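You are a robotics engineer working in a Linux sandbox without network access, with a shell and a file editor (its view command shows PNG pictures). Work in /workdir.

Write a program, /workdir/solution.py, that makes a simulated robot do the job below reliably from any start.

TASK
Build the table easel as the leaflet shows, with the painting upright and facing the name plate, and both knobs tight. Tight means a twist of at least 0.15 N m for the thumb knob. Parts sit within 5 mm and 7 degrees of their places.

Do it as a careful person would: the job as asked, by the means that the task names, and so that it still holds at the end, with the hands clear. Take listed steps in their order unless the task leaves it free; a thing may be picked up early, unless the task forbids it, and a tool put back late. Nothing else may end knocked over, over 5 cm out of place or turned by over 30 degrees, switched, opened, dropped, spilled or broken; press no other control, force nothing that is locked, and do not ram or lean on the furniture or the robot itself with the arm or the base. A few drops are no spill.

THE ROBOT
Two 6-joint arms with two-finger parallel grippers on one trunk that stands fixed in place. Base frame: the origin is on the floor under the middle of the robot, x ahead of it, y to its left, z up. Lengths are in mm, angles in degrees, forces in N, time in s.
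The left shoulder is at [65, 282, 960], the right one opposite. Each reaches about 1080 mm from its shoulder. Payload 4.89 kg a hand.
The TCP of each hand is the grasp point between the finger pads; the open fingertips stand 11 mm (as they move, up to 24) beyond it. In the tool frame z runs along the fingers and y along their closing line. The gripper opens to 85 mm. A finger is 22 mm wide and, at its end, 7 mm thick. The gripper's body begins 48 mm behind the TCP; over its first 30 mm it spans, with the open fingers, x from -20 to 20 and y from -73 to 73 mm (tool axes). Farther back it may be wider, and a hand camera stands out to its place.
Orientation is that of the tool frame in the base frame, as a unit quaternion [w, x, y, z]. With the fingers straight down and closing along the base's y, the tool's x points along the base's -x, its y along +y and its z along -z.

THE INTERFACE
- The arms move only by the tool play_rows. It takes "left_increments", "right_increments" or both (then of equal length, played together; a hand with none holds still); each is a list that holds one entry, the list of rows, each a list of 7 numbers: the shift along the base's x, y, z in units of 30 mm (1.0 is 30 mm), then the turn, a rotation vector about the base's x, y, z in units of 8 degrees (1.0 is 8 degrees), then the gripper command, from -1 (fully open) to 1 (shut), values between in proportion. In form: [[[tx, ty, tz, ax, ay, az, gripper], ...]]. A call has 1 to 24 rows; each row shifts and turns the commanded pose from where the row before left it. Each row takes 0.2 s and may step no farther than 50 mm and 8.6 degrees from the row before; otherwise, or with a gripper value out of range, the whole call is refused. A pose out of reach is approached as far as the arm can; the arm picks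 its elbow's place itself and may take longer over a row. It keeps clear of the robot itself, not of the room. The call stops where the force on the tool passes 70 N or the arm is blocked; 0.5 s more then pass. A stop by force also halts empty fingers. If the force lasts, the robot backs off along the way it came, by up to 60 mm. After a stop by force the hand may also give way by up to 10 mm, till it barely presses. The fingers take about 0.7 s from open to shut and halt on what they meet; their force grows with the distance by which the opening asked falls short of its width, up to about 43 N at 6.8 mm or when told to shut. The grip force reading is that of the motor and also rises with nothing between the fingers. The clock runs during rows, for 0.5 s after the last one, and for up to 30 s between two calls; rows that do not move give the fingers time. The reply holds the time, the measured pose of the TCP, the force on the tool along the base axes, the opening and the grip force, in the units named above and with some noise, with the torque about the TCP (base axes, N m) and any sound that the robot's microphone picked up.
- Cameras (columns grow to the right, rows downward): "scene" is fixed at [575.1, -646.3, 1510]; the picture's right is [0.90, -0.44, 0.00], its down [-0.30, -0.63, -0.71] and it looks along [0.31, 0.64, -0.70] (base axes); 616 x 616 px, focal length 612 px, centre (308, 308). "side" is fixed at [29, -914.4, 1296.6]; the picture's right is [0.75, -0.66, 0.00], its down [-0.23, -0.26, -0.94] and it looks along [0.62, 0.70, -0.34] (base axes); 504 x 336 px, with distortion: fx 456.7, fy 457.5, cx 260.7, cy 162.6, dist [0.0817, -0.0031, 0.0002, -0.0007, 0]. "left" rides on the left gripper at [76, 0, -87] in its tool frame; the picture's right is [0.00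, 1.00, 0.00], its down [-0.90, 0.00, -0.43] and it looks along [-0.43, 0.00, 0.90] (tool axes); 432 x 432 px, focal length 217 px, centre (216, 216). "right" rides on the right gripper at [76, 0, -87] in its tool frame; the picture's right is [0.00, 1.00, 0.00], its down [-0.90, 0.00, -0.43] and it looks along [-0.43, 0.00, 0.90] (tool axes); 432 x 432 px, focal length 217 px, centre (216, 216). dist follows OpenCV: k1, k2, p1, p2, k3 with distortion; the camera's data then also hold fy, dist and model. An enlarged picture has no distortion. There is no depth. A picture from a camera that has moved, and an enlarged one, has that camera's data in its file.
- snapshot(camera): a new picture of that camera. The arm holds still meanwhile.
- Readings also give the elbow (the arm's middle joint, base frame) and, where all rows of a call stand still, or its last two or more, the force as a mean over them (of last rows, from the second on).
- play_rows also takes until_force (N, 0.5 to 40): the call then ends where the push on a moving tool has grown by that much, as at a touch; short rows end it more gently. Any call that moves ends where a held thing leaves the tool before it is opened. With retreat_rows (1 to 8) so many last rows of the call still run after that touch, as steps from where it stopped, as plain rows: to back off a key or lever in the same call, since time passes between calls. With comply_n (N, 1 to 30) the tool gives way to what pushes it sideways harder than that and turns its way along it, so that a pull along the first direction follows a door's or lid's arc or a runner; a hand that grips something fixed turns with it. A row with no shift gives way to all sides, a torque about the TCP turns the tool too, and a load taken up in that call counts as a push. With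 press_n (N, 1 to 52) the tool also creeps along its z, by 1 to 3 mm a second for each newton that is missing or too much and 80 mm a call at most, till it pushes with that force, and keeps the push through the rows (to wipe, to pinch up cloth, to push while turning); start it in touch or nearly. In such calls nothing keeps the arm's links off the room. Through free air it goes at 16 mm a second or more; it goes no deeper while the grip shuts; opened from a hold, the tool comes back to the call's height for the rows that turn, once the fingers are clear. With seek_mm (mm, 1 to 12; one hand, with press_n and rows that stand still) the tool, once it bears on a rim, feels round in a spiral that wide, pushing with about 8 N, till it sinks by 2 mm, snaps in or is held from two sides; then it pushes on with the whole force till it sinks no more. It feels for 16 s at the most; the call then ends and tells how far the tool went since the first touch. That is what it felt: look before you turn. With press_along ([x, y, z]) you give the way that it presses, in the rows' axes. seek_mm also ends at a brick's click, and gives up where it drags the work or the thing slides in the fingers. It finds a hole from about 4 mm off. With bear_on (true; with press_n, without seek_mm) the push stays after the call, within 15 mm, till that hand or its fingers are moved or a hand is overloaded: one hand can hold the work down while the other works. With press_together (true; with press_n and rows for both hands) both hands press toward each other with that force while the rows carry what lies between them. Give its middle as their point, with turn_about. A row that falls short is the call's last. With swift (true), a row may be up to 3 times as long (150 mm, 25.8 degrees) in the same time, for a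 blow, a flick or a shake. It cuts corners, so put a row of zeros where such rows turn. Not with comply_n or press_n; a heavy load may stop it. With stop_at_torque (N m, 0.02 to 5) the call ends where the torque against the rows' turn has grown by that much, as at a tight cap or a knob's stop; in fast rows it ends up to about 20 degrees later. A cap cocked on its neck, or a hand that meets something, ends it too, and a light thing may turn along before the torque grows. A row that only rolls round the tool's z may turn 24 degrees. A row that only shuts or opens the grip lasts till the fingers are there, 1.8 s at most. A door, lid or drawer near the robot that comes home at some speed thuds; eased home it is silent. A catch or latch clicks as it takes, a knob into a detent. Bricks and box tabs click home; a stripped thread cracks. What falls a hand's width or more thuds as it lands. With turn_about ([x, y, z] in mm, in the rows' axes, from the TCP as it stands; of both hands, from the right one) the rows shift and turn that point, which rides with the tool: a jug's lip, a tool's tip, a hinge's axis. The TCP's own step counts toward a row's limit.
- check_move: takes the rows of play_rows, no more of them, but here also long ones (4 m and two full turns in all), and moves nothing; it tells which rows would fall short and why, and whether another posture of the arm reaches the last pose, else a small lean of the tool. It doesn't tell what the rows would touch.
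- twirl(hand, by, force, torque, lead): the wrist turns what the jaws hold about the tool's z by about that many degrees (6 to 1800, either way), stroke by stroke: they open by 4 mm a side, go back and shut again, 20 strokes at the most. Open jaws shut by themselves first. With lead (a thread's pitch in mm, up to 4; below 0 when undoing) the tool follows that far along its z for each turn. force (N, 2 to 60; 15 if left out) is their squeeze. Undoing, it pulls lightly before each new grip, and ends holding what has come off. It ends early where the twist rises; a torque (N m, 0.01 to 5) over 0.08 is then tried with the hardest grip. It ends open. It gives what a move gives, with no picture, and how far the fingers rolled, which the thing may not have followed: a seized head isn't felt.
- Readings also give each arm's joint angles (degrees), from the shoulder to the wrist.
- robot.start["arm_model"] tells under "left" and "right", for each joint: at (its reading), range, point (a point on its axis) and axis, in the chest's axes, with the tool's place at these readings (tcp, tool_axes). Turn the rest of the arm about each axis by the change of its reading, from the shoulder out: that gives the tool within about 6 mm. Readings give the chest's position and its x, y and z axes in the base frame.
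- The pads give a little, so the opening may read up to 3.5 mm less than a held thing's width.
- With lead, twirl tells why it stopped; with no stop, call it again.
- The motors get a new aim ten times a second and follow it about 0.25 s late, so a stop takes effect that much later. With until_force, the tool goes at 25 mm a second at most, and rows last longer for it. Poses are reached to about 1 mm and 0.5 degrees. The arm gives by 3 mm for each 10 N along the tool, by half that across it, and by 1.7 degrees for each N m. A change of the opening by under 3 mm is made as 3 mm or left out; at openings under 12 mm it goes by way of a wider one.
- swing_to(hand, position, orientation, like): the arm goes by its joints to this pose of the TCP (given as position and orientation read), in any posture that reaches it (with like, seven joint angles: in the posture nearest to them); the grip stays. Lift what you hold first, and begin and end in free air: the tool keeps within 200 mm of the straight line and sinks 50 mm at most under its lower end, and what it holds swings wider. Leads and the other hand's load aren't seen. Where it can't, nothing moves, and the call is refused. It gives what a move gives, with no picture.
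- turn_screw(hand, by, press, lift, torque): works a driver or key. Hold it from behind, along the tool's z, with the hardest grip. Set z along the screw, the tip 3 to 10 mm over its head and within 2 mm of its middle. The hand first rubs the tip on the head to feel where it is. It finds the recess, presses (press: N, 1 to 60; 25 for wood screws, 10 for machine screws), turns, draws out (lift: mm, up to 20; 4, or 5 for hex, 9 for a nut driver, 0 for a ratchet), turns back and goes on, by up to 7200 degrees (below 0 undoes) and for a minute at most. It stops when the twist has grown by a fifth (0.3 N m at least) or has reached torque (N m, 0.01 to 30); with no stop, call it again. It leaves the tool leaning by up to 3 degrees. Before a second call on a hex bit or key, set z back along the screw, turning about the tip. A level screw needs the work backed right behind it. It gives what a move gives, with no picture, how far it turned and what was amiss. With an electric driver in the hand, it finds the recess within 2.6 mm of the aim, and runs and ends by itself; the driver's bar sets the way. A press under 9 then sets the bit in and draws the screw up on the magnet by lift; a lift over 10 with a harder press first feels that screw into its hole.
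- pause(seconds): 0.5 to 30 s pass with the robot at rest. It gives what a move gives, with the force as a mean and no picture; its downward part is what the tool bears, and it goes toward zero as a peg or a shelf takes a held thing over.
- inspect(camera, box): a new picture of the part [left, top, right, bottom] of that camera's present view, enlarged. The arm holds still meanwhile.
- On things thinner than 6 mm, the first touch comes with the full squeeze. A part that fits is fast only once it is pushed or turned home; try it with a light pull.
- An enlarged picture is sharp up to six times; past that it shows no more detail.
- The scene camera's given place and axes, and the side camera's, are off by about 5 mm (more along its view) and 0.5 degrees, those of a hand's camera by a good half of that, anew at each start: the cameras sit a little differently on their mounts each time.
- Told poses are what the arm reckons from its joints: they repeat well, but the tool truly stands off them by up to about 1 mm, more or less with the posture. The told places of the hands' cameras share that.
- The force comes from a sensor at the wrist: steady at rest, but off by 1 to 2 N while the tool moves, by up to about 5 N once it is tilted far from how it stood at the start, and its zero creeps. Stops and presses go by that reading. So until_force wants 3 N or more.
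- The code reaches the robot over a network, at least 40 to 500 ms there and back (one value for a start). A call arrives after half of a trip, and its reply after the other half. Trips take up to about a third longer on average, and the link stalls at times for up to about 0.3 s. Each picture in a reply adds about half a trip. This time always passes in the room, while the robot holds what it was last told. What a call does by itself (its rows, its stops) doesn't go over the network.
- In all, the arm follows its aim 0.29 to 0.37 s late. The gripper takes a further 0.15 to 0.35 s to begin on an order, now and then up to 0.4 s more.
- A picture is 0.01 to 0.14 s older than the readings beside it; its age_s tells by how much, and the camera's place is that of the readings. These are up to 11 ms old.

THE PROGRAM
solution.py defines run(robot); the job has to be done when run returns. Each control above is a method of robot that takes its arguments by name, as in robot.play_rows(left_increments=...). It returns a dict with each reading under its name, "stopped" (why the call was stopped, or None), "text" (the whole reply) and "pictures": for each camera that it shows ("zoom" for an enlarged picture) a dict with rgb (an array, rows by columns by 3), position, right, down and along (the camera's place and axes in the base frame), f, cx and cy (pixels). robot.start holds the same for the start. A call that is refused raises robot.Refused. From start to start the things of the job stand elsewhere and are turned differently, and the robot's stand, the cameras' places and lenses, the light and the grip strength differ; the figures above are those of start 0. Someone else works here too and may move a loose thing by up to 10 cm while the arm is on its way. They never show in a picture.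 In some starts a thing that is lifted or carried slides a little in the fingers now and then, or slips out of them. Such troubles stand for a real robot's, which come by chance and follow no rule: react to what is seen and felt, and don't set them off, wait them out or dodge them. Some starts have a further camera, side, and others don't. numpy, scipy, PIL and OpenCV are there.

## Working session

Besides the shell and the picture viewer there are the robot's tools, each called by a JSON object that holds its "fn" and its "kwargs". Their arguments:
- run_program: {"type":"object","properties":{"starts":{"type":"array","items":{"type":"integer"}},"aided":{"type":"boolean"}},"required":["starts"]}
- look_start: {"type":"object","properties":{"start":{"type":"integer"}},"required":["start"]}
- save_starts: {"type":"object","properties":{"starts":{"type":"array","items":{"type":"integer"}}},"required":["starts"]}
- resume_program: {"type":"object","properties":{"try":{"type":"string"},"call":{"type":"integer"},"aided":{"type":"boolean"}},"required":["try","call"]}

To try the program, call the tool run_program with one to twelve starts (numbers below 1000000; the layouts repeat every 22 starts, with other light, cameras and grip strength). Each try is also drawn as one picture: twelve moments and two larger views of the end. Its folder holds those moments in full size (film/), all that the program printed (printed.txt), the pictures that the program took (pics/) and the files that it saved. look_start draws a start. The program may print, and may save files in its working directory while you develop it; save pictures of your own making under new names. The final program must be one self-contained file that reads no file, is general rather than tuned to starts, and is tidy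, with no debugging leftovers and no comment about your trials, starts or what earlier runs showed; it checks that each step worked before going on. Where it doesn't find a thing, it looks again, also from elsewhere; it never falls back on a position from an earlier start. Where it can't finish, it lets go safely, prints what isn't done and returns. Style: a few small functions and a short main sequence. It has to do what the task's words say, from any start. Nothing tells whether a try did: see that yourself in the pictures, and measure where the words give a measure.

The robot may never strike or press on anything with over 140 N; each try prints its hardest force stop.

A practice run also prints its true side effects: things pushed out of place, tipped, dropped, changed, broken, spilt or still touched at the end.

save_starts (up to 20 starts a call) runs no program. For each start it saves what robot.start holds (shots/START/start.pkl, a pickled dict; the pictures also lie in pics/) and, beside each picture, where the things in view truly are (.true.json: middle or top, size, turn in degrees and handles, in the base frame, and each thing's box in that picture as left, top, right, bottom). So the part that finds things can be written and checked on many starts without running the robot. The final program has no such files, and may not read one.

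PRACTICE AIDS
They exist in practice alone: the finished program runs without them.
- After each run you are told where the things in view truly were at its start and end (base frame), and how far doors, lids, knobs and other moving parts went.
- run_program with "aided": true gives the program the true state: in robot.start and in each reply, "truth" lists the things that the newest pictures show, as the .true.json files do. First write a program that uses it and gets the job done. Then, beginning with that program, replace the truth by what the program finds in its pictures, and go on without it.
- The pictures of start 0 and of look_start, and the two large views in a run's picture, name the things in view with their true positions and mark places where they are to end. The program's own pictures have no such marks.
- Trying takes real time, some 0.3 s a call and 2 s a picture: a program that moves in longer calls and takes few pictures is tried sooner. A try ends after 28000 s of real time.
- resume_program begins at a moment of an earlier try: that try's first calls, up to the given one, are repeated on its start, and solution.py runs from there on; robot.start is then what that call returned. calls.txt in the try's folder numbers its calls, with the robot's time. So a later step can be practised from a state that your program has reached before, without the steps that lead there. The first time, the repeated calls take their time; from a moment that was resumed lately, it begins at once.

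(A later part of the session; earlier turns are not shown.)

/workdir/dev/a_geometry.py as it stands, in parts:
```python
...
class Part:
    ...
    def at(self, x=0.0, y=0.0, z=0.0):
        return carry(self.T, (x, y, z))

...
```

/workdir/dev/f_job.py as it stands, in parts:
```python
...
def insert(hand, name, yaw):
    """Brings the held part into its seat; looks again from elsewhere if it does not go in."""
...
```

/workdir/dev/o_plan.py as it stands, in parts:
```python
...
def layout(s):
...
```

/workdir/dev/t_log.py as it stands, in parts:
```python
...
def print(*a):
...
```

```bash
cd /workdir/dev; cat f_job.py g_main.py
```

```text
# ---------------------------------------------------------------- looking

def calibrate(hand):
    """Finds how the hand's camera truly sits; tries other backgrounds if the fingers don't stand out."""
    lens = true_lens(hand.picture, hand.mount)
    for x, y in ((730, 280), (730, 500), (600, 400)):
        if lens is None:
            hand.travel(tool((x, hand.side * y, 1080)), rest=2)
            lens = true_lens(hand.cell.robot.snapshot(camera=hand.name)['pictures'][hand.name], hand.mount)
    if lens is None:
        raise Trouble(f'the {hand.name} camera does not show its fingers clearly')
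    hand.lens = lens


def take_stock(cell, strays=()):
    """Looks over the whole table, and once more from other places if a part is missing."""
    views = []
    for x, places in ((730, (500, 280, 60)), (790, (400, 170, -30))):
        for hand, y in product(cell.hands, places):
            hand.travel(tool((x, hand.side * y, 1080), 0, 5), rest=2)
            views.append(hand.look())
        overhead = Overhead(views)
        if not identify(cell, overhead, strays):
            break
    missing = [name for name in ('base', *SEATS) if name not in cell.parts]
    if missing:
        raise Trouble(f'not found: {", ".join(missing)}')
    if cell.table is None:
        cell.table = table_extent(overhead, cell.others())
        Solids.front = cell.table[0, 0]


def look_round(cell, part, marks, margin):
    """Pictures of some points near a part, from the free poses, well apart, that show them best."""
    solids, hidden, options, views = cell.solids(), cell.solids(but=[part]).hide, [], []
    centre, heights = marks.mean(0), {275, min(275, 70 + norm(np.ptp(marks, axis=0)))}
    places = product((-270, -180, -90, 0, 90), range(-210, 211, 70), heights)
    for hand, place, yaw, lean in product(cell.hands, places, (0, 70, -70), (0, 25)):
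        T = tool(centre + place, yaw, lean)
        if hand.room(T, solids, 85) > 25:
            view = View(hand.picture, T @ hand.lens, hand.occluders(T))
            eye = view.eye[:3, 3]
            seen = view.shows(marks, 30) & ~hidden(eye, marks)
            options.append([1.5 * seen.mean() - norm(eye - centre) / 400 - abs(yaw) / 1000, eye, hand, T])
    for _ in range(4 if options else 0):
        _, eye, hand, T = max(options, key=lambda option: option[0])
        for option in options:
            option[0] -= max(0, 1 - norm(option[1] - eye) / 200)
        with suppress(Trouble):
            hand.travel(T, rest=2)
            views.append(hand.look(marks, margin))
    return views


def examine(cell, part, marks, margin, guesses, slack=0.0):
    """Looks round some points for a part that may lie in any pose, and yields it as it may lie."""
    if views := look_round(cell, part, marks, margin):
        yield from find_fallen(part, guesses, views, np.r_[marks.mean(0)[:2], TABLE], cell.others(part), slack)


def confirm(cell, name):
    """Examines a part closely where it is thought to lie, and tells whether it is found."""
    part = cell.parts[name]
    cell.parts[name] = next(examine(cell, part, part.points(), 30, [part.T]), part)
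    return cell.parts[name] is not part


def search(cell, name, last):
    """Looks for a stray part where it was last, where the survey has it, and then all round."""
    guess, done = cell.parts[name], []
    seat = cell.parts['base'].T @ shift(*SEATS[name])
    guesses = [guess.T, seat, shift(z=TABLE + SOCKET + SHOULDER - seat[2, 3]) @ seat]
    field = np.array(list(product((-90, -30, 30, 90), (-90, -30, 30, 90), [TABLE + 8])))
    around = sorted(product((0, -180, 180, -360, 360, -540, 540), repeat=2), key=norm)
    for centre in [last.middle()[:2], guess.middle()[:2], *(last.middle()[:2] + around)]:
        centre = np.clip(centre, cell.table[0] + 70, cell.table[1] - 30)
        if all(norm(centre - old) > 80 for old in done):
            done.append(centre)
            cell.parts[name] = last
            for part in examine(cell, last, field + (*centre, 0), 90, guesses, 0.15):
                cell.parts[name] = part
                if confirm(cell, name):
                    return
    raise Trouble(f'the {name} is lost')


def standoffs(hand, T):
    """Free poses a little short of T, from which the camera sees what lies there."""
    solids = hand.cell.solids()
    poses = [shift(z=up) @ T @ shift(z=-back) for back, up in ((55, 30), (30, 50), (75, 15), (0, 75), (25, 30))]
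    return [pose for pose in poses if hand.room(pose, solids, hand.asked) > 6] + [shift(z=LIFT) @ T]


def refit(cell, part, guess, views, freedoms, least=0.48):
    """Fits a guess at a part to the views, and adopts it if they show it."""
    found = fit(guess, views, cell.others(part), freedoms) > least
    if found:
        part.T = guess.T
    return found


def locate(hand, part, T, mm=7.0, degrees=5.0):
    """Refits a part from a little short of the tool pose T, and tells whether it is there."""
    poses, degrees = standoffs(hand, T), 15 if part.kind in ('collar', 'knob') else degrees
    for pose, doubt in zip(poses[:1] + poses[-2:-1], (0.3, 1.2)):
        hand.travel(pose, rest=2)
        views = [hand.look(part.points(), mm + 8)]
        if refit(hand.cell, part, copy(part), views, lying(part, mm, degrees, 0.3, doubt)):
            return True
    return False


def check_hold(hand):
    """Refits the held part, which may have slid or swung between the pads."""
    part, view = hand.held, hand.look(hand.held.points(), 12)
    y, pads = view.tool[:3, 1], carry(view.tool, (0, 0, 12))
    x, swing = np.cross(y, Z), 3 if part.kind in ('collar', 'crest') else 8
    part.T = view.tool @ hand.hold
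    guess = copy(part)
    fit(guess, [view], hand.cell.others(part), [twist(2 * x), twist(12 * Z), twist(axis=swing * y, about=pads)], 8)
    turns = 0.4 * x, 1.5 * y, (3 if part.kind == 'knob' else 0.4) * Z
    freedoms = [twist(1.5 * e) for e in (x, y, Z)] + [twist(axis=a, about=pads) for a in turns]
    refit(hand.cell, part, guess, [view], freedoms)
    hand.hold = inv(view.tool) @ part.T


# ---------------------------------------------------------------- handling

# Offsets at which a part is tried in turn while it does not go in; the name plate's narrow slot needs finer ones.
PECKS = np.array([(0, 0), (0, 1), (0, -1), (1, 0), (-1, 0), (1, 1), (-1, -1), (1, -1), (-1, 1), (0, 2), (0, -2),
                  (2, 0), (-2, 0), (2, 1), (-2, -1), (2, -1), (-2, 1)])
FINE_PECKS = np.array([(0, y) for y in (0.9, 0.35, 1.45, -0.2, -0.75, 2, -1.3)]
                      + [(x, y) for y in (0.9, 0.35, 1.45, -0.2, -0.75) for x in (-1, 1)])


def take(hand, part, grip):
    """Shuts the fingers on a part after a close look at it."""
    hand.asked = hand.opening = grip.open
    if not locate(hand, part, part.T @ grip.T):
        raise Trouble(f'the {part.kind} is not where it was', part)
    hand.move(over(part.T @ grip.T, 24), rest=2)
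    pads = carry(part.T @ grip.T, [(0, 0, 15)])
    if not refit(hand.cell, part, copy(part), [hand.look(pads, 75)], lying(part, 3, 0.5), 0.6):
        grip.cost += 2
        raise Trouble(f'the {part.kind} is not where it was', part)
    goal = part.T @ grip.T
    hand.move(over(goal, 20), rest=1)
    hand.follow(line(hand.aim, goal, 5), rest=1, until_force=8)
    short = (hand.pose() - goal)[:3, 3] @ (over(goal, 1) - goal)[:3, 3]
    if short < 2.5:
        hand.open(0)
    if short >= 2.5 or abs(hand.opening - grip.width + 1) > 3.5:
        grip.cost += 2
        let_go(hand, grip.open)
        raise Trouble(f'the fingers missed the {part.kind}', part)


def let_go(hand, opening, rise=LIFT):
    hand.held = None
    hand.open(opening)
    hand.move(over(hand.aim, rise), 20)


def rise_to(hand, height):
    """Levels the held part by raising its low side, so that it cannot jam, and lifts it to this height."""
    part = hand.held
    level = shift(*part.T[:2, 3], part.underside()) @ turn(heading(part.T) * Z)
    poses = line(part.T, level, 4, 2) + line(level, shift(z=max(0, height - level[2, 3])) @ level, 10)
    hand.glide([T @ inv(hand.hold) for T in poses])


def pick(hand, part, grip):
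    """Takes a part and lifts it; one that hangs on the posts is lifted right off them."""
    take(hand, part, grip)
    hand.held, hand.hold, hand.source = part, inv(grip.T), part.T
    axes = carry(hand.cell.parts['base'].T, list(product((SPAN, -SPAN), [POST_LINE], range(34, 190, 4))))
    if 'post 2' in hand.cell.seated and part.T[2, 2] > 0.98 and Solids([part]).distance(axes).min() < -2:
        rise_to(hand, TABLE + ENTRY['bar'] + 16)
    else:
        hand.move(shift(z=LIFT) @ hand.aim, 10)


def put_down(hand, spot):
    """Sets the held part down on the table, or in a slot; it tries round about while it stands on the rim."""
    part, floor = hand.held, Part(hand.held.kind, spot).points()[:, 2].min()
    hand.travel(shift(z=LIFT) @ spot @ inv(hand.hold), rest=1)
    check_hold(hand)
    for x, y in 1.1 * PECKS[:11]:
        hand.move(shift(z=22) @ spot @ shift(x, y) @ inv(hand.hold), rest=1)
        hand.follow(line(hand.aim, shift(z=-27) @ hand.aim, 4), until_force=5)
        if floor > TABLE + 3:
            check_hold(hand)
        if floor <= TABLE + 3 or part.points()[:, 2].min() < floor + 5:
            break
    let_go(hand, hand.opening + 10)
    part.T = spot


def sight_slot(hand, spot):
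    """Refits the part whose slot holds this pose of the held painting, and gives the pose anew."""
    cell, tried = hand.cell, []
    name = min(SLOTS, key=lambda name: norm(cell.parts[name].at(*SLOTS[name]) - Part('painting', spot).middle()))
    holder = cell.parts[name]
    marks, within = carry(holder.T, oblong(133, 10, 18, *SLOTS[name][:2])), inv(holder.T) @ spot
    for _ in range(3):
        hand.travel(vantage(hand, shift(z=LIFT) @ spot @ inv(hand.hold), marks, tried), rest=2)
        if sight_bearer(hand, name, marks):
            break
    return holder.T @ within


def drag(cell, part, goal):
    """Slides a part that is too wide or too far to lift; it is held by one of its holes."""
    for _ in range(4):
        _, hand, grip = plan_drag(cell, part, goal)
        if hand is None:
            raise Trouble(f'the {part.kind} cannot be drawn nearer')
        take(hand, part, grip)
        hold = inv(part.T) @ hand.aim
        hand.glide([T @ hold for T in line(part.T, goal, 12, 3)], rest=1)
        part.T = goal
        let_go(hand, grip.open, 15)
        if not locate(hand, part, goal @ grip.T, 20, 12):
            raise Trouble(f'the {part.kind} did not follow the hand', part)
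        d, r = gap(part.T, goal)
        if norm(d) < 12 and norm(r) < 6:
            return


def clear_lane(cell, part, site):
    """A path along which a part can slide; if there is none for the wide painting, loose parts are set aside."""
    path = slide_path(cell, part, cell.solids(but=[part]))
    if not path and part.kind == 'painting':
        loose = [name for name in SEATS if kind_of(name) in FLAT and name not in cell.seated
                 and (part.lies_flat() or Solids([part]).distance(cell.parts[name].points()).min() > 12)]
        path = slide_path(cell, part, cell.solids(but=[part, *map(cell.parts.get, loose)]))
        lane = Solids([Part(part.kind, shift(z=TABLE - part.points()[:, 2].min()) @ T) for T in path])
        for name in loose:
            if lane.distance(cell.parts[name].points()).min() < 12:
                relocate(cell, name, site, lane)
    return path


def slide(cell, part, path):
    """Slides a part that no grip suits, with the fingertips pressed on its top, as long as it is seen to follow."""
    path, hand, press, opening = plan_slide(cell, part, path)
    hand.asked = hand.opening = opening
    if not locate(hand, part, part.T @ press):
        raise Trouble(f'the {part.kind} is not where it was', part)
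    middles = [Part(part.kind, T).middle() for T in path]
    for leg in [middles[i:i + 8] for i in range(1, len(path), 8)] + [middles[-1:]]:
        hand.move(shift(z=12) @ part.T @ press, rest=1)
        hand.follow(line(hand.aim, shift(z=-16) @ hand.aim, 4), until_force=4)
        moves = [np.eye(4)] + [shift(*(middle - part.middle())[:2]) for middle in leg]
        poses = [T @ hand.aim for A, B in zip(moves, moves[1:]) for T in line(A, B, 12)]
        stopped = hand.follow([hand.aim] * 2 + poses, rest=1, press_n=5, press_along=[0, 0, -1])
        hand.move(shift(z=15) @ hand.aim, 8, rest=1)
        part.T = moves[-1] @ part.T
        due = part.points()
        seen = refit(cell, part, copy(part), [hand.look(due, 25)], lying(part, 12, 15, 2, 2), 0.62)
        if stopped or not seen or norm(part.points() - due, axis=1).max() > 20:
            break
    hand.move(shift(z=LIFT) @ hand.aim)


def shove(part, hand, start, push):
    """Pushes a leaning part off what it leans on."""
    hand.asked = hand.opening = 0.0
    hand.travel(shift(z=LIFT) @ start, rest=2)
    hand.follow(line(hand.aim, start, 5), until_force=8)
    hand.follow(line(hand.aim, shift(*push) @ start, 5), until_force=10)
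    part.T = shift(*(hand.aim - start)[:2, 3]) @ part.T
    hand.move(shift(z=LIFT) @ hand.aim, 10)


def work_free(cell, name, site):
    """Pushes or slides a part that no grip suits. What it touched may have gone along, and is looked for anew."""
    part = cell.parts[name]
    touches = cell.solids(but=[part]).distance(part.points()).min() < 4
    if abs(part.T[2, :3]).max() < 0.99 and (plan := plan_shove(cell, part)):
        shove(part, *plan)
    else:
        slide(cell, part, clear_lane(cell, part, site))
    if touches:
        take_stock(cell, [name])
    cell.parts[name] = part


def relocate(cell, name, site, lane=Solids([])):
    """Moves a part to a place off the lane from which it can be seated; a fallen one is turned up step by step."""
    for _ in range(10):
        part = cell.parts[name]
        spot, hand, grip = plan_relocation(cell, name, site, lane)
        turned = spot is None or not (upright(part.T) and upright(spot))
        if spot is None:
            work_free(cell, name, site)
        elif hand is None:
            drag(cell, part, spot)
        else:
            pick(hand, part, grip)
            put_down(hand, sight_slot(hand, spot) if name == 'painting' else spot)
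        if turned and not confirm(cell, name):
            raise Trouble(f'the {name} did not stay where it was put', part)
        if plan_seating(cell, name, site)[1]:
            return
    raise Trouble(f'the {name} cannot be made ready')


def place_base(cell):
    """Draws the base to where both arms reach it; parts in the way are set aside."""
    site, away = choose_site(cell)
    stays, lane = site is cell.parts['base'].T, sweep(cell.parts['base'], site)
    for name in [name for name in SEATS if cell.parts[name] in away or not upright(cell.parts[name].T)]:
        relocate(cell, name, site, lane)
    if not stays:
        drag(cell, cell.parts['base'], site)


# ---------------------------------------------------------------- seating

def bearers(name):
    """The parts that lead this one to its seat, with points that mark where it enters them."""
    kind, _, number = name.partition(' ')
    if kind in ('post', 'plate'):
        return {'base': oblong(*SIZE[kind][:2], 30, *SEATS[name][:2])}
    if kind in ('painting', 'crest'):
        return {'ledge': oblong(133, 10, 18)} if kind == 'painting' else {'rail': MORTISE + 12 * Z}
    top = np.r_[oblong(10, 10, SHOULDER), [186.5 * Z]]
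    return {f'post {n}': top for n in number or '12'}


def vantage(hand, near, marks, tried):
    """The free pose, close to this one and not yet tried, from which the camera best sees these points."""
    cell, part = hand.cell, hand.held
    solids, load = cell.solids(but=[part]), carry(hand.hold, OUTLINE[part.kind])
    aside = near[:3, 1]
    ahead = np.cross(aside, Z)
    best = (-1e9, near)
    for x, y, z, lean in product((0, 40, 80, 120), (25, -25, 45, -45, 70, -70), (0, 40, 90), (0, 20, -25)):
        T = shift(*x * ahead + y * aside + z * Z) @ near @ turn(-lean * Y)
        cost = (norm((T - near)[:3, 3]) + 3 * abs(lean) + norm((T - hand.aim)[:3, 3]) / 10) / 400
        cost += any(norm((T - old)[:3, 3]) < 35 for old in tried)
        if 1 - cost > best[0] and hand.room(T, solids, load=load) > 8:
            view = View(hand.picture, T @ hand.lens, hand.occluders(T))
            hidden = Solids([*cell.others(part), Part(part.kind, T @ hand.hold)]).hide
            seen = [view.shows(marks + d, 25) & ~hidden(view.eye[:3, 3], marks + d) for d in (3 * aside, -3 * aside)]
            sight = view.eye[:3, 3] - marks.mean(0)
            grazing = 2 * max(0, 0.56 - sight[2] / norm(sight))
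            best = max(best, (np.mean(seen) - grazing - cost, T), key=lambda option: option[0])
    tried.append(best[1])
    return best[1]


def sight_bearer(hand, name, marks):
    """Refits a part of the easel that the next one goes onto, and tells whether it is there."""
    cell, part = hand.cell, hand.cell.parts[name]
    anchor = part.at(z=SHOULDER if part.kind == 'post' else 0)
    if part.kind == 'post' and 'rail' in cell.seated:
        if not sight_bearer(hand, 'rail', marks):
            return False
        anchor = min((cell.parts['rail'].at(x) for x in (SPAN, -SPAN)), key=lambda hole: norm(hole - anchor))
    height = TABLE + SEATS.get(name, (0, 0, 0))[2]
    guess = Part(part.kind, shift(*anchor[:2], height) @ turn(heading(part.T) * Z))
    if part.kind != 'post':
        views = [hand.look(part.points(), 8), hand.look(marks, 25)]
        return refit(cell, part, guess, views, lying(guess, 6, 3, 0.3, 1.0))
    freedoms = [twist(1.2 * X), twist(1.2 * Y), twist(0.3 * Z)]
    if 'rail' not in cell.seated:
        freedoms = [twist(5 * X), twist(5 * Y), twist(0.7 * Z)]
        freedoms += [twist(axis=a, about=guess.at(z=175)) for a in (1.5 * X, 1.5 * Y, 3 * Z)]
    return refit(cell, part, guess, [hand.look(marks, 18)], freedoms)


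def seat_and_mouth(cell, name):
    """Poses of a part in its seat and where it begins to enter."""
    base, leads = cell.parts['base'].T, [cell.parts[n] for n in bearers(name)]
    seat, lead = base @ shift(*SEATS[name]), leads[0]
    entry = TABLE + ENTRY[kind_of(name)]
    if lead.kind == 'base':
        return seat, shift(z=entry - TABLE - SEATS[name][2]) @ seat
    poses = []
    for height in (TABLE + SEATS[name][2], entry):
        points = np.array([part.at(z=height - part.T[2, 3]) for part in leads])
        along = points[0] - points[1] if len(leads) == 2 else lead.T[:3, 0]
        off = (np.degrees(np.arctan2(along[1], along[0])) - heading(base) + 45) % 90 - 45
        poses.append(shift(*points.mean(0)[:2], height) @ turn((heading(base) + off) * Z))
    return poses


def hover(hand, name, yaw, tried):
    """Brings the held part beside its place, so that the camera sees both, and refits them."""
    cell = hand.cell
    near = shift(z=22) @ seat_and_mouth(cell, name)[1] @ turn(yaw * Z) @ inv(hand.hold)
    for bearer, marks in bearers(name).items():
        marks = carry(cell.parts[bearer].T, marks)
        hand.travel(vantage(hand, near, marks, tried), rest=2)
        if not sight_bearer(hand, bearer, marks):
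            return False
    check_hold(hand)
    return True


def peck(hand, above, seat):
    """Lowers the held part from the one pose toward the other till it bears, and gives its height."""
    rise_to(hand, above[2, 3])
    hand.move(above @ inv(hand.hold), rest=2)
    hand.follow(line(hand.aim, shift(z=-5) @ seat @ inv(hand.hold), 4), until_force=8)
    return hand.held.T[2, 3]


def shortfall(hand, seat):
    """How far the held part is seen to be over its seat."""
    check_hold(hand)
    return hand.held.underside() - seat[2, 3]


def ease_home(hand, seat, short):
    """Works a part that has entered down to its seat. The bar is shifted till its groove takes the painting."""
    part = hand.held
    for x, y in ((2, 0), (4, 0), (2, 2), (2, -2), (4, 3), (4, -3)) if part.kind == 'bar' else [(0, 0)] * 2:
        if short > 3:
            aim = seat @ shift(x * np.sign(part.T[2, 0]), y)
            above = shift(*(aim if part.kind == 'bar' else part.T)[:2, 3], part.underside() + 2)
            peck(hand, above @ turn(heading(part.T) * Z), aim)
            short = min(short, shortfall(hand, seat))
    return short < 6


def lower(hand, seat, mouth, pecks):
    """Lowers the held part into its seat; tries round about while it stands on a rim.

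    In a shallow slot it may hang by one corner, so there the depth that is felt has to bear out what is seen.
    """
    depth = mouth[2, 3] - seat[2, 3]
    for x, y in pecks * (0.9 if depth < 11 else 1.5):
        felt = peck(hand, mouth @ shift(x, y, 4), seat @ shift(x, y)) - seat[2, 3]
        short = shortfall(hand, seat)
        if depth < 15 and (max(felt, 0) + short) / 2 < depth / 3:
            return True
        if depth >= 15 and short < depth - (26 if depth > 30 else 7):
            return ease_home(hand, seat @ shift(x, y), short)
    return False


def catch_thread(hand, seat, mouth, pecks):
    """Sets the held knob on its stud, whose tip is 8 mm over the rail.

    It has caught if it sinks 2 mm below the tip, or if it stays well below the tip wherever it is tried.
    """
    inward = hand.cell.parts['rail'].at() - seat[:3, 3]
    beside = shift(*35 * inward[:2] / norm(inward[:2]))
    rail, sunk = peck(hand, beside @ shift(z=6) @ mouth, beside @ seat), 0
    for x, y in pecks * 1.3:
        height = peck(hand, mouth @ shift(x, y, rail - seat[2, 3] + 3), seat @ shift(x, y)) - rail
        sunk = sunk + 1 if 4 < height < 7 else 0
        if sunk > 2 or (sunk and height < 6.3):
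            return True
    hand.move(turn(45 * Z, hand.held.at()) @ hand.aim)
    return False


def insert(hand, name, yaw):
    """Brings the held part into its seat; looks again from elsewhere if it does not go in."""
    tried, way = [], catch_thread if hand.held.kind == 'knob' else lower
    pecks = FINE_PECKS if name == 'plate' else PECKS
    for count in (5, 11, 17):
        if hover(hand, name, yaw, tried):
            seat, mouth = (T @ turn(yaw * Z) for T in seat_and_mouth(hand.cell, name))
            hand.travel(shift(z=16) @ mouth @ inv(hand.hold))
            if way(hand, seat, mouth, pecks[:count]):
                return
            rise_to(hand, mouth[2, 3] + 16)
    raise Trouble(f'the {name} does not go in')


def tighten(hand):
    """Screws the held knob down till the twist is well over what counts as tight."""
    knob, hand.held = hand.held, None
    for _ in range(6):
        stopped = hand.note(hand.cell.robot.twirl(hand=hand.name, by=1800, force=20, torque=0.22, lead=1.0))
        hand.aim = hand.pose()
        if stopped:
            break
    if 'torque asked' not in (stopped or ''):
        raise Trouble('the knob did not screw on', knob)


def install(cell, name):
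    """One step of the leaflet: fetches a part, seats it, and looks whether it stays there."""
    site = cell.parts['base'].T
    if plan_seating(cell, name, site)[1] is None:
        relocate(cell, name, site)
        if in_seat(cell, name):
            return cell.seated.append(name)
    _, hand, grip, goal = plan_seating(cell, name, site)
    part, yaw = cell.parts[name], heading(inv(site) @ goal)
    unsure = name == 'plate' and not upright(part.T)
    pick(hand, part, grip)
    insert(hand, name, yaw)
    rise = ENTRY[part.kind] + TABLE - part.T[2, 3] + 22
    if part.kind == 'knob':
        tighten(hand)
    let_go(hand, grip.width + 8, rise)
    part.T = seat_and_mouth(cell, name)[0] @ turn(yaw * Z)
    if not locate(hand, part, part.T @ grip.T, 6, 3) or (unsure and confirm(cell, name) and not in_seat(cell, name)):
        raise Trouble(f'the {name} is not in its seat', part)
    cell.seated.append(name)


def in_seat(cell, name):
    d, r = gap(cell.parts['base'].T @ shift(*SEATS[name]), cell.parts[name].T)
    return norm(d) < 3.5 and any(norm(gap(turn(yaw * Z), turn(r))[1]) < 5 for yaw in ALIKE.get(kind_of(name), [0]))


# ---------------------------------------------------------------- the whole job

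def clear_hands(cell):
    """Puts back whatever is held, and takes both hands away from the table."""
    for hand in cell.hands:
        if hand.held:
            put_down(hand, hand.source)
    for hand in sorted(cell.hands, key=lambda hand: -norm((hand.aim - hand.home)[:3, 3])):
        hand.travel(hand.home)
        hand.open(85)


def see_through(cell, step, *names):
    """Does a step; after a mishap it looks over the table anew, finds what has strayed and tries again."""
    for _ in range(8):
        try:
            return step(cell, *names)
        except Trouble as trouble:
            print(f'Trying again: {trouble}.')
            strays = {name: cell.parts[name] for name in SEATS if name in names or cell.parts[name] is trouble.lost}
            clear_hands(cell)
            take_stock(cell, strays)
            for name, last in strays.items():
                search(cell, name, last)
            if names and in_seat(cell, *names):
                return cell.seated.extend(names)
    raise Trouble('the same step went wrong eight times')


def run(robot):
    cell = Cell(robot)
    try:
        for hand in cell.hands:
            calibrate(hand)
        take_stock(cell)
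        see_through(cell, place_base)
        for name in SEATS:
            see_through(cell, install, name)
        clear_hands(cell)
        print('The easel is built.')
    except (Trouble, robot.Refused) as trouble:
        print(f'Not done: {", ".join(name for name in SEATS if name not in cell.seated)} ({trouble}).')
        with suppress(Trouble, robot.Refused):
            clear_hands(cell)
```

```bash
cd /workdir/dev; cat e_lost.py; cat o_plan.py; grep -n "plate" e_find.py
```

```text
# ---------------------------------------------------------------- finding a part that has fallen

# The searched space: mm a cell, mm to either side, number of heights, number of edge directions.
VOXEL, FIELD, LEVELS, WAYS = 3, 252, 48, 8


def ground_edges(view, ground, others):
    """How clear an edge of each direction is in the view, laid onto the table's plane; known edges left out."""
    pixels, known = view.project(ground), np.zeros(view.rgb.shape[:2], np.uint8)
    for part in others:
        known[tuple(np.rint(view.project(visible_edges(part, view, others)[0])).astype(int).T[::-1])] = 1
    known = cv2.remap(cv2.dilate(known, None, iterations=2), pixels.astype(np.float32), None, cv2.INTER_NEAREST)
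    dx, dy = np.gradient(cv2.GaussianBlur(view.sample(pixels), None, 0.8), axis=(0, 1))
    xx, xy, yy = (cv2.GaussianBlur((a * b).sum(2), None, 1.0) for a, b in ((dx, dx), (dx, dy), (dy, dy)))
    angles = np.arange(WAYS) * 2 * np.pi / WAYS
    across = np.maximum([(yy - xx) * np.cos(a) - 2 * xy * np.sin(a) - 0.6 * (xx + yy) for a in angles], 0)
    return (255 * across / (across + 8 * np.median(xx + yy) + 4) * (1 - known)).astype(np.uint8)


def strange_edges(views, centre, others):
    """Edges round a point that stand off the table and belong to no known part: [direction, height, x, y]."""
    steps, volume = np.arange(-FIELD, FIELD) + 0.5, []
    ground = centre + np.dstack([*np.meshgrid(steps, steps, indexing='ij'), np.zeros((2 * FIELD, 2 * FIELD))])
    maps = np.array([ground_edges(view, ground, others) for view in views])
    maps -= maps.min(0)
    for z in np.arange(LEVELS) * VOXEL:
        planes = []
        for view, edges in zip(views, maps):
            x, y, height = view.eye[:3, 3] - centre
            warp = np.c_[(1 - z / height) * np.eye(2), z / height * (np.array([y, x]) + FIELD)]
            planes.append([cv2.dilate(cv2.warpAffine(e, warp, e.shape), None)[1::VOXEL, 1::VOXEL] for e in edges])
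        volume.append(np.sort(planes, axis=0)[(len(views) - 1) // 2])
    return maximum_filter(np.stack(volume, 1), (1, 3, 3, 3))


def attitude_steps(kind):
    """A turn that lays the part's length along x, and fine enough steps of roll, pitch and yaw (degrees)."""
    length = SIZE[kind].max()
    steps = (30, 10, 3) if length > 150 else (22.5, 15, 6) if length > 100 else (22.5, 22.5, 15)
    return turn((90 if kind == 'post' else 0) * Y), steps


def rough_poses(kind, volume, centre):
    """Poses that lay a part's upper edges on the strange edges: the best level ones, and distinct leaning ones."""
    level, (roll, pitch, yaw) = attitude_steps(kind)
    samples, found = EDGES[kind][::max(4, len(EDGES[kind]) // 220)], []
    windows = sliding_window_view(np.pad(volume, ((0, 0), (0, 44), (0, 0), (0, 0))), (13, 86, 86), (1, 2, 3))
    steepest = 40 if yaw < 5 else 90
    for r, p in product(np.arange(0, 360, roll), np.arange(-steepest, steepest + 1, pitch)):
        T = turn(p * Y) @ turn(r * X) @ level @ shift(z=-SIZE[kind][2] / 2)
        T = shift(z=-carry(T, samples[:, :3])[:, 2].min()) @ T
        points, ways = carry(T, samples[:, :3]), samples[:, 3:6] @ T[:3, :3].T
        low, high = np.sort([samples[:, k:k + 3] @ T[2, :3] for k in (6, 9)], axis=0)
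        upper = (high > 0.2) & ((low < 0.1) | (samples[:, 12] == 0)) & (abs(ways[:, 2]) < 0.8 * norm(ways, axis=1))
        upper &= ~Solids([Part(kind, T)]).hide(2000 * Z, points)
        for angle in np.arange(0, 360, yaw):
            R = turn(angle * Z)
            x, y, z = np.rint(carry(R, points[upper]) / VOXEL).astype(int).T
            way = np.arctan2(ways[upper, 1], ways[upper, 0]) + np.radians(angle)
            way = np.rint(way * WAYS / np.pi).astype(int) % WAYS
            score = windows[way, z, x + 41, y + 41, ::2].sum(0, dtype=np.uint16)
            k, i, j = np.unravel_index(score.argmax(), score.shape)
            place = centre + VOXEL * np.array([i - 42.5, j - 42.5, 2 * k])
            found.append((int(score[k, i, j]) - 70 * len(x), shift(*place) @ R @ T))
    found.sort(key=lambda option: -option[0])
    level, leaning = {}, []
    for _, T in found:
        if abs(T[2, :3]).max() > 0.9999:
            level.setdefault(tuple(np.rint(T[2, :3])), T)
        elif len(leaning) < 10:
            box = carry(T, OUTLINE[kind][::5])
            leaning += [T] * all(Solids([Part(kind, old)]).distance(box).max() > 5 for old in leaning)
    return [*level.values(), *leaning]


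def borne(part, others):
    """Whether a part's middle lies over the places where it touches the table or other parts."""
    own, theirs = (np.vstack([carry(p.T, EDGES[p.kind][::3, :3]) for p in group]) for group in ([part], others))
    own = own[np.minimum(Solids(others).distance(own), own[:, 2] - TABLE) < 3]
    touching = np.r_[own, theirs[Solids([part]).distance(theirs) < 3]]
    return ((touching - part.middle()) @ circle(1, 0).T).max(0, initial=-9).min() > -5


def stands_out(part, views):
    """Whether the views show another colour on a part than on the table round it."""
    core = (part.points() + part.middle()) / 2
    ring = np.r_[part.middle()[:2], TABLE] + np.vstack([circle(r, 0) for r in (50, 90, 130)])
    inner, outer = (np.median([view.sample(view.project(points)) for view in views], axis=1) for points in (core, ring))
    return norm(np.median(2 * np.log(inner / outer), axis=0) @ HUES / SPREAD) > 0.7


def settle(part, views, others, scale):
    """Fits a part in all six freedoms, and gives the number of its visible edge points and how credible it is."""
    level, steps = attitude_steps(part.kind)
    along = (part.T @ inv(level))[:3, 0]
    side = np.cross(Z + 0.01 * X, along) / norm(np.cross(Z + 0.01 * X, along))
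    turns = [twist(axis=0.7 * scale * step * axis, about=part.middle())
             for step, axis in zip(steps, (along, side, np.cross(along, side)))]
    fit(part, views, others, [twist(5 * scale * e) for e in (X, Y, Z)] + turns, 2)
    core = part.middle() + np.outer((-0.3, 0, 0.3), SIZE[part.kind].max() * along)
    solids = Solids(other for other in others if 3 * SIZE[other.kind].max() > SIZE[part.kind].max()
                    and (other.kind != 'post' or part.kind == 'post'))
    if solids.distance(core).min() < -1 or part.points()[:, 2].min() < TABLE - 3.5:
        return 0, 0.0
    doubt = 0.08 * (not borne(part, others)) + 0.15 * (not stands_out(part, views))
    return sum(len(visible_edges(part, view, others)[0]) for view in views), match(part, views, others) - doubt


def blank_out(volume, centre, points):
    """Clears the strange edges round these points, at all heights."""
    for i, j in np.rint((points - centre)[:, :2] / VOXEL + FIELD / VOXEL).astype(int).clip(3):
        volume[:, :, i - 3:i + 4, j - 3:j + 4] = 0


def aligned(view, part, others):
    """The view shifted by the little that its camera's place is off, as judged by a part that it shows."""
    guess, view = copy(part), copy(view)
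    fit(guess, [view], others, [twist(1.5 * view.eye[:3, k]) for k in (0, 1)], 1)
    view.eye = part.T @ inv(guess.T) @ view.eye
    return view


def painted(part, views, others):
    """How well the views show the painting's flowers, sun and soil where its pose has them; 0 from behind."""
    paint = np.array([(-42, -3, 54), (-9, -3, 42), (36, -3, 62), (0, -3, 12), (40, -3, 12)])
    points, contrasts = carry(part.T, np.r_[paint, paint * (-1, 1, -1) + 90 * Z]), []
    for view in views:
        eye = view.eye[:3, 3]
        if (part.middle() - eye) @ part.T[:3, 1] > 0.15 * norm(part.middle() - eye):
            seen = (view.shows(points) & ~Solids(others).hide(eye, points)).reshape(2, -1).all(0)
            blue = np.log(view.sample(view.project(points))[:, 2]).reshape(2, -1)
            contrasts += list((blue[1] - blue[0])[seen])
    return np.median(contrasts) - 0.15 if contrasts else 0.0


def best_flip(part, views, others, expected):
    """Of the half turns of a part the one that the views bear out; in doubt the nearest to what is expected."""
    options = []
    for axis in (0 * X, 180 * X, 180 * Y, 180 * Z):
        flip = Part(part.kind, part.T @ turn(axis, Z * SIZE[part.kind][2] / 2))
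        count, quality = settle(flip, views, others, 0.5)
        bonus = painted(flip, views, others) if part.kind == 'painting' else 0
        bonus += 0.012 * (flip.T * expected)[:3, :3].sum()
        options.append((count * (quality - 0.28 + bonus), quality, flip))
    return max(options, key=lambda option: option[0])[1:]


def merit(part, views, others, scale):
    count, quality = settle(part, views, others, scale)
    return count * (quality - 0.45) if count > 100 else -1e9


def find_fallen(last, guesses, views, centre, others, slack):
    """Yields a part in the poses near a point that the views bear out, or nearly so with some slack."""
    volume, least = strange_edges(views, centre, others), (0.72 if SIZE[last.kind].max() > 100 else 0.62) - slack
    for _ in range(2):
        parts = [Part(last.kind, T) for T in guesses + rough_poses(last.kind, volume, centre)]
        parts.sort(key=lambda part: -merit(part, views, others, 1.0))
        options = [(part, [aligned(view, part, others) for view in views]) for part in parts[:5]]
        part, trued = max(options, key=lambda option: merit(*option, others, 0.5))
        quality, part = best_flip(part, trued, others, last.T)
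        if quality > least and sum(match(part, [view], others) > 0.6 - slack for view in trued) > 1:
            yield bedded(part, others)
        blank_out(volume, centre, np.vstack([part.points() for part in parts]))
        guesses = []


def bedded(part, others):
    """The part laid level and onto what bears it, as far as that lies within the doubt of a fit."""
    kind, middle = part.kind, Z * SIZE[part.kind][2] / 2
    if kind in ('collar', 'rail') and part.T[2, 2] < 0:
        part.T = part.T @ turn(180 * X, middle)
    if kind == 'knob' and abs(part.T[2, 2]) < 0.99:
        part.T = part.T @ turn(-np.degrees(np.arctan2(*part.T[2, :2])) * Z)
    elif kind == 'knob':                 # of its like flats, those along its neighbour leave most room for the fingers
        neighbour = min(others, key=lambda other: Solids([other]).distance(part.middle()[None])[0])
        part.T = turn(30 * round((heading(neighbour.T) - heading(part.T)) / 30) * Z, part.middle()) @ part.T
    axis = abs(part.T[2, :3]).argmax()
    level = Part(kind, turn(np.degrees(np.cross(part.T[:3, axis], Z)) / part.T[2, axis], part.middle()) @ part.T)
    if norm(level.points() - part.points(), axis=1).max() < 2.2:
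        part = level
    tops = [other.points()[:, 2].max() for other in others if Solids([other]).distance(part.points()).min() < 4]
    drop = min(part.points()[:, 2].min() - np.array([TABLE, *tops]), key=abs)
    return Part(kind, shift(z=-drop * (abs(drop) < 2.5)) @ part.T)
from lib import *
import sys, json, glob
class R: pass
LEAF={0:(1128,-210,-6),1:(1078,-140,3),2:(1141,-190,-3),3:(1183,-127,0),4:(1138,-210,6),8:(1098,-328,15),12:(1143,-75,-3),13:(1141,-212,3),14:(1141,-185,-3),16:(1111,-360,-3),18:(1118,-190,-3),19:(1131,-265,-3)}
def layout(s):
    r=R(); r.start=pickle.load(open(f'../shots/{s}/start.pkl','rb')); cell=Cell(r)
    th={}
    for f in glob.glob(f'../shots/{s}/pics/*.true.json'):
        d=json.load(open(f)); d=d if isinstance(d,list) else d.get('things',d)
        for t in d: th[(t['name'],tuple(t['centre']))]=t
    cell.parts=true_parts(list(th.values()))
    pts=np.vstack([p.points() for p in cell.parts.values()]); cell.table=np.array([pts.min(0)[:2],pts.max(0)[:2]])+[[-8],[8]]
    TB=pickle.load(open('tables.pkl','rb')); mid=(cell.table[0][1]+cell.table[1][1])/2
    cell.table=TB[s] if s in TB else np.array([[578,mid-600],[1050,mid+600]])
    if s in LEAF: cell.parts['leaflet']=Part('leaflet',shift(*LEAF[s][:2],TABLE)@turn(LEAF[s][2]*Z))
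    return cell
if __name__=='__main__':
  for s in map(int,sys.argv[1:]):
    cell=layout(s); t=time.time()
    try: site,away=choose_site(cell)
    except Trouble as e: print(s,e); continue
    names=[n for n,p in cell.parts.items() if p in away]; out=[]
    print(s,'%.0fs'%(time.time()-t),'site',site[:2,3],round(heading(site)),'from',cell.parts['base'].at()[:2],round(heading(cell.parts['base'].T)),names)
    def reloc(n):
        t=time.time(); part=cell.parts[n]
        spot,hand,grip=plan_relocation(cell,n,site,sweep(cell.parts["base"],site))
        if spot is not None:
            out.append('[%s %s %s/%.0f -> %s/%.0f %.0fs]'%(n,'carry' if hand else 'DRAG',part.T[:2,3],heading(part.T),spot[:2,3],heading(spot),time.time()-t)); part.T=spot; return
        out.append('[%s STUCK %.0fs]'%(n,time.time()-t))
    for n in names: reloc(n)
    cell.parts['base'].T=site
    for n in SEATS:
        c,h,g,goal=plan_seating(cell,n,site)
        if h is None: reloc(n); c,h,g,goal=plan_seating(cell,n,site)
        out.append('%s:%s%s/%.0f'%(n[:3],h and h.name[0],g and g.lean,c)); cell.parts[n].T=site@shift(*SEATS[n])
    print('    ',' '.join(out))
14:         'panel block': {'painting': (0, 35, 6), 'plate': (0, -35, 8)}}
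```

```bash
cd /workdir/dev; cat e_find.py; cat /workdir/runs/039_start185/printed.txt 2>/dev/null | head -60; ls /workdir/runs | tail -15; nproc
```

```text
# ---------------------------------------------------------------- finding the parts

PITCH = 2.5
GRID = np.stack(np.meshgrid(np.arange(530, 1180, PITCH), np.arange(-700, 700, PITCH), indexing='ij'), -1)
# Colours against the table's wood, as logarithms: red over green, blue over green, green.
COLOURS = {'base': (0.06, 0.12, -0.31), 'ledge': (-0.81, 0.34, 0.22), 'bar': (0.24, -0.14, 0.1),
           'rail': (0.02, 0.17, -0.19), 'collar': (-0.05, -0.39, 0.37), 'knob': (0.6, 0.17, -0.39),
           'post block': (0.04, -0.02, 0.25), 'panel block': (0.02, 0.0, 0.3)}
HUES, SPREAD = np.float32([[1, 0, 0], [-1, -1, 1], [0, 1, 0]]), np.float32((0.08, 0.08, 0.25))
# Where parts stand in their blocks.
RACKS = {'post block': {'post 1': (55, 0, 6), 'post 2': (-55, 0, 6), 'crest': (0, 0, 17)},
         'panel block': {'painting': (0, 35, 6), 'plate': (0, -35, 8)}}


class Overhead:
    """The table as seen from straight above, put together from several views."""

    def __init__(self, views):
        self.views, self.weights, self.tints = views, [], []
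        coarse = np.dstack([GRID[::4, ::4], np.full(GRID[::4, ::4].shape[:2], TABLE + 15)])
        for view in views:
            shown = view.shows(coarse.reshape(-1, 3)).reshape(coarse.shape[:2]).astype(np.uint8)
            weight = cv2.erode(shown, None) * (400 / norm(coarse - view.eye[:3, 3], axis=2)) ** 4
            self.weights.append(cv2.resize(weight.astype(np.float32), GRID.shape[1::-1])[..., None])
            wood = (shown > 0) & (abs(coarse[..., :2] - (800, 0.7 * view.eye[1, 3])) < (160, 250)).all(2)
            self.tints.append(np.median(view.sample(view.project(coarse[wood])), axis=0))

    def photo(self, height):
        """The colours, in the terms of COLOURS, of what lies at this height."""
        points = np.dstack([GRID, np.full(GRID.shape[:2], TABLE + height)])
        logs = sum(2 * np.log(view.sample(view.project(points)) / tint) * weight
                   for view, weight, tint in zip(self.views, self.weights, self.tints)) / (sum(self.weights) + 1e-4)
        return logs @ HUES


def mean_at(image, offsets):
    """For each cell of the grid, the image's mean at these offsets (mm) from it."""
    steps, (rows, columns) = np.rint(offsets[:, :2] / PITCH).astype(int) + 100, image.shape
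    padded = np.pad(image, 100)
    return sum(padded[i:i + rows, j:j + columns] for i, j in steps) / len(steps)


def peaks(score, yaws, count):
    """Poses on the table with the highest scores, well apart; score maps a turn to a grid of them."""
    scores = np.array([score(turn(yaw * Z)) for yaw in yaws])
    best = scores.max(0)
    for _ in range(count):
        i, j = np.unravel_index(best.argmax(), best.shape)
        yield best[i, j], shift(*GRID[i, j], TABLE) @ turn(yaws[scores[:, i, j].argmax()] * Z)
        best[norm(GRID - GRID[i, j], axis=2) < 15] = 0


def candidates(overhead, kind):
    """Poses at which a part's colour fills the outline of its top and ends there."""
    lx, ly, lz = SIZE[kind]
    photo, colour = overhead.photo(lz), np.float32(COLOURS[kind])
    spread = SPREAD + 0.3 * abs(colour) * (1, 1, 0)
    likeness = cv2.GaussianBlur(np.exp(-0.5 * (((photo - colour) / spread) ** 2).sum(2)), None, 0.7)
    along = np.linspace(0.2, 0.8, 3)[:, None] if lx < 50 else np.linspace(0.06, 0.94, 12)[:, None]
    inner, outer = ([a + along * (b - a) for a, b in zip(ring, np.roll(ring, -1, 0))]
                    for ring in (oblong(lx + d, ly + d, 0) for d in (-10 if kind == 'knob' else -7, 7)))

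    def score(R):
        steps = [mean_at(likeness, carry(R, a)) - mean_at(likeness, carry(R, b)) for a, b in zip(inner, outer)]
        return np.prod(np.maximum(steps, 0.03), axis=0) ** 0.25

    yaws = {'knob': (0,), 'collar': range(0, 90, 10)}.get(kind, range(0, 180, 3))
    return peaks(score, yaws, 18 if kind in RACKS else 4)


def find_leaflet(overhead):
    """The standing leaflet, known by the white of its foot."""
    photo = overhead.photo(0)
    white = ((photo[..., 1] > 0.15) & (photo[..., 2] > 0.15)).astype(np.float32)
    foot = np.array([(-90, y, 0) for y in np.linspace(-200, 200, 21)])
    before = np.r_[foot - 16 * X, [(-85, y, 0) for y in (-240, -225, 225, 240)]]
    score, T = next(peaks(lambda R: mean_at(white, carry(R, foot + 96 * X)) - mean_at(white, carry(R, before + 96 * X)),
                          range(-30, 31, 3), 1))
    return Part('leaflet', T @ shift(x=96)) if score > 0.4 else None


def table_extent(overhead, parts):
    """The table's two corners (x, y): from the parts outward, as far as wood is seen."""
    grey = np.where(sum(overhead.weights)[..., 0] < 1e-3, 1, overhead.photo(0)[..., 1])
    points = np.array([part.middle() for part in parts if part.kind != 'leaflet'])
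    xs, ys, low, high = GRID[:, 0, 0], GRID[0, :, 1], points.min(0), points.max(0)
    rows = xs[np.percentile(grey[:, abs(ys) < 400], 35, axis=1) > 0.06]
    columns = ys[np.percentile(grey[abs(xs - 800) < 150], 35, axis=0) > 0.06]
    return np.array([(rows[rows < low[0]].max(initial=xs[0]) + PITCH, columns[columns < low[1]].max(initial=ys[0])),
                     (max(high[0] + 30, 1000), columns[columns > high[1]].min(initial=ys[-1]))])


def kind_of(name):
    return name.rstrip(' 12')


def best_group(overhead, name, riders, strays, others, last):
    """The likeliest part of this name with the riders that stand on it, or nothing; strays may have left it."""
    kind, views, taken, best = kind_of(name), overhead.views, Solids(others), (0, {})
    guesses = list(candidates(overhead, kind)) + ([(0.3, last.T)] if last and name not in SEATS else [])
    for (score, T), yaw in product(guesses, (0, 180) if name not in SEATS else (0,)):
        part = Part(kind, T @ turn(yaw * Z))
        if score < 0.12 or taken.distance(part.points()).min() < -5 or taken.distance(part.middle()[None])[0] < 3:
            continue
        group = {n: Part(kind_of(n), part.T @ shift(*at)) for n, at in riders.items()}
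        freedoms = lying(part, 5, 4 if SIZE[kind][0] > 50 else 15, 1, 1)
        quality = fit(part, views, others + list(group.values()), freedoms, 1)
        group = {name: part} | {n: Part(kind_of(n), part.T @ shift(*at)) for n, at in riders.items()}
        shown = [match(group[n], views, others + [p for p in group.values() if p is not group[n]]) for n in riders]
        weights = [0.2 if n in strays else 1 for n in riders]
        support = (quality + np.average(shown, weights=weights)) / 2 if riders else quality
        if support > 0.6:
            unmoved = last is not None and norm(part.at() - last.at()) < 12
            best = max(best, (support + score / 2 + 0.3 * unmoved, group), key=lambda option: option[0])
    return best[1]


def identify(cell, overhead, strays=()):
    """Finds all parts anew, the strays last, and gives the names of the others that it misses."""
    leaflet, missing = find_leaflet(overhead), []
    found = {'leaflet': leaflet} if leaflet else {}
    names = ('base', 'ledge', 'bar', 'rail', *RACKS, 'collar 1', 'collar 2', 'knob 1', 'knob 2')
    for name in sorted(names, key=strays.__contains__):
        if name not in cell.seated:
            riders = {n: at for n, at in RACKS.get(name, SEATS if name == 'base' else {}).items()
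                      if (n in cell.seated) == (name == 'base')}
            twins = [part for n, part in cell.parts.items() if part.kind == kind_of(name) and n not in (name, *strays)]
            group = best_group(overhead, name, riders, strays, [*found.values(), *twins], cell.parts.get(name))
            missing += [] if group or name in strays else [name]
            found.update(group)
    cell.parts.update(found)
    return missing
Trying again: there is no place for the base within reach of both arms.
Trying again: the ledge is not where it was.
Trying again: the painting is not where it was.
Trying again: the plate is not where it was.
The easel is built.
037_start172
037_start173
038_start163
039_start174
039_start175
039_start176
039_start177
039_start178
039_start179
039_start180
039_start181
039_start182
039_start183
039_start184
039_start185
2
```

```bash
cd /workdir/dev; cp -r /workdir/dev /workdir/dev_bak13 2>/dev/null; cat > /tmp/lean_survey.py <<'E'
import sys; sys.path.insert(0,'/workdir/dev')
import os; os.chdir('/workdir/dev')
from o_plan import *
for s in map(int,sys.argv[1:]):
    cell=layout(s)
    out=[]
    for n in ('collar 1','collar 2'):
        out.append(np.round(cell.parts[n].at()[:2]))
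    print(s,out)
E
python /tmp/lean_survey.py $(seq 0 21) 2>&1 | tail -22; cat lib.py | head -30; ls /workdir/shots
```

```text
5 [array([629., 138.]), array([767., 349.])]
6 [array([969., -42.]), array([963., 117.])]
7 [array([697.,  11.]), array([704., 220.])]
8 [array([621., 164.]), array([766., 312.])]
9 [array([940.,  36.]), array([908., 116.])]
10 [array([934., 238.]), array([926., 441.])]
11 [array([707., 485.]), array([836., 464.])]
12 [array([953., -64.]), array([683., 214.])]
13 [array([692., 250.]), array([834., 148.])]
14 [array([ 655., -142.]), array([687.,  33.])]
15 [array([863., 325.]), array([850.,  78.])]
16 [array([902., 112.]), array([928., 203.])]
17 [array([875., -12.]), array([652., 183.])]
18 [array([721., 350.]), array([904., 131.])]
19 [array([757., 232.]), array([822., 249.])]
Traceback (most recent call last):
  File "/tmp/lean_survey.py", line 5, in <module>
    cell=layout(s)
  File "/workdir/dev/o_plan.py", line 6, in layout
    r=R(); r.start=pickle.load(open(f'../shots/{s}/start.pkl','rb')); cell=Cell(r)
                               ~~~~^^^^^^^^^^^^^^^^^^^^^^^^^^^^^^^^
FileNotFoundError: [Errno 2] No such file or directory: '../shots/20/start.pkl'
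import glob, os
_d=os.path.dirname(os.path.abspath(__file__))
for _f in sorted(glob.glob(_d+'/[a-h]_*.py'))+[_d+'/t_truth.py']:
    exec(compile(open(_f).read(),_f,'exec'))
import pickle, time
from PIL import Image
np.set_printoptions(precision=2,suppress=True,linewidth=160)
def sheet(ims,cols,f='/tmp/m.png'):
    h=max(i.shape[0] for i in ims); w=max(i.shape[1] for i in ims)
    M=np.zeros((-(-len(ims)//cols)*h,cols*w,3),'u1')
    for k,i in enumerate(ims): M[k//cols*h:k//cols*h+i.shape[0],k%cols*w:k%cols*w+i.shape[1]]=i
    Image.fromarray(M).save(f)
class _R: pass
def load_state(f):
    st=pickle.load(open(f,'rb')); r=_R(); r.start=pickle.load(open(_d+'/../shots/0/start.pkl','rb'))
    cell=Cell(r); restore(cell,st); return cell
0
1
10
11
12
13
14
15
16
17
18
19
2
3
4
5
6
7
8
9
```

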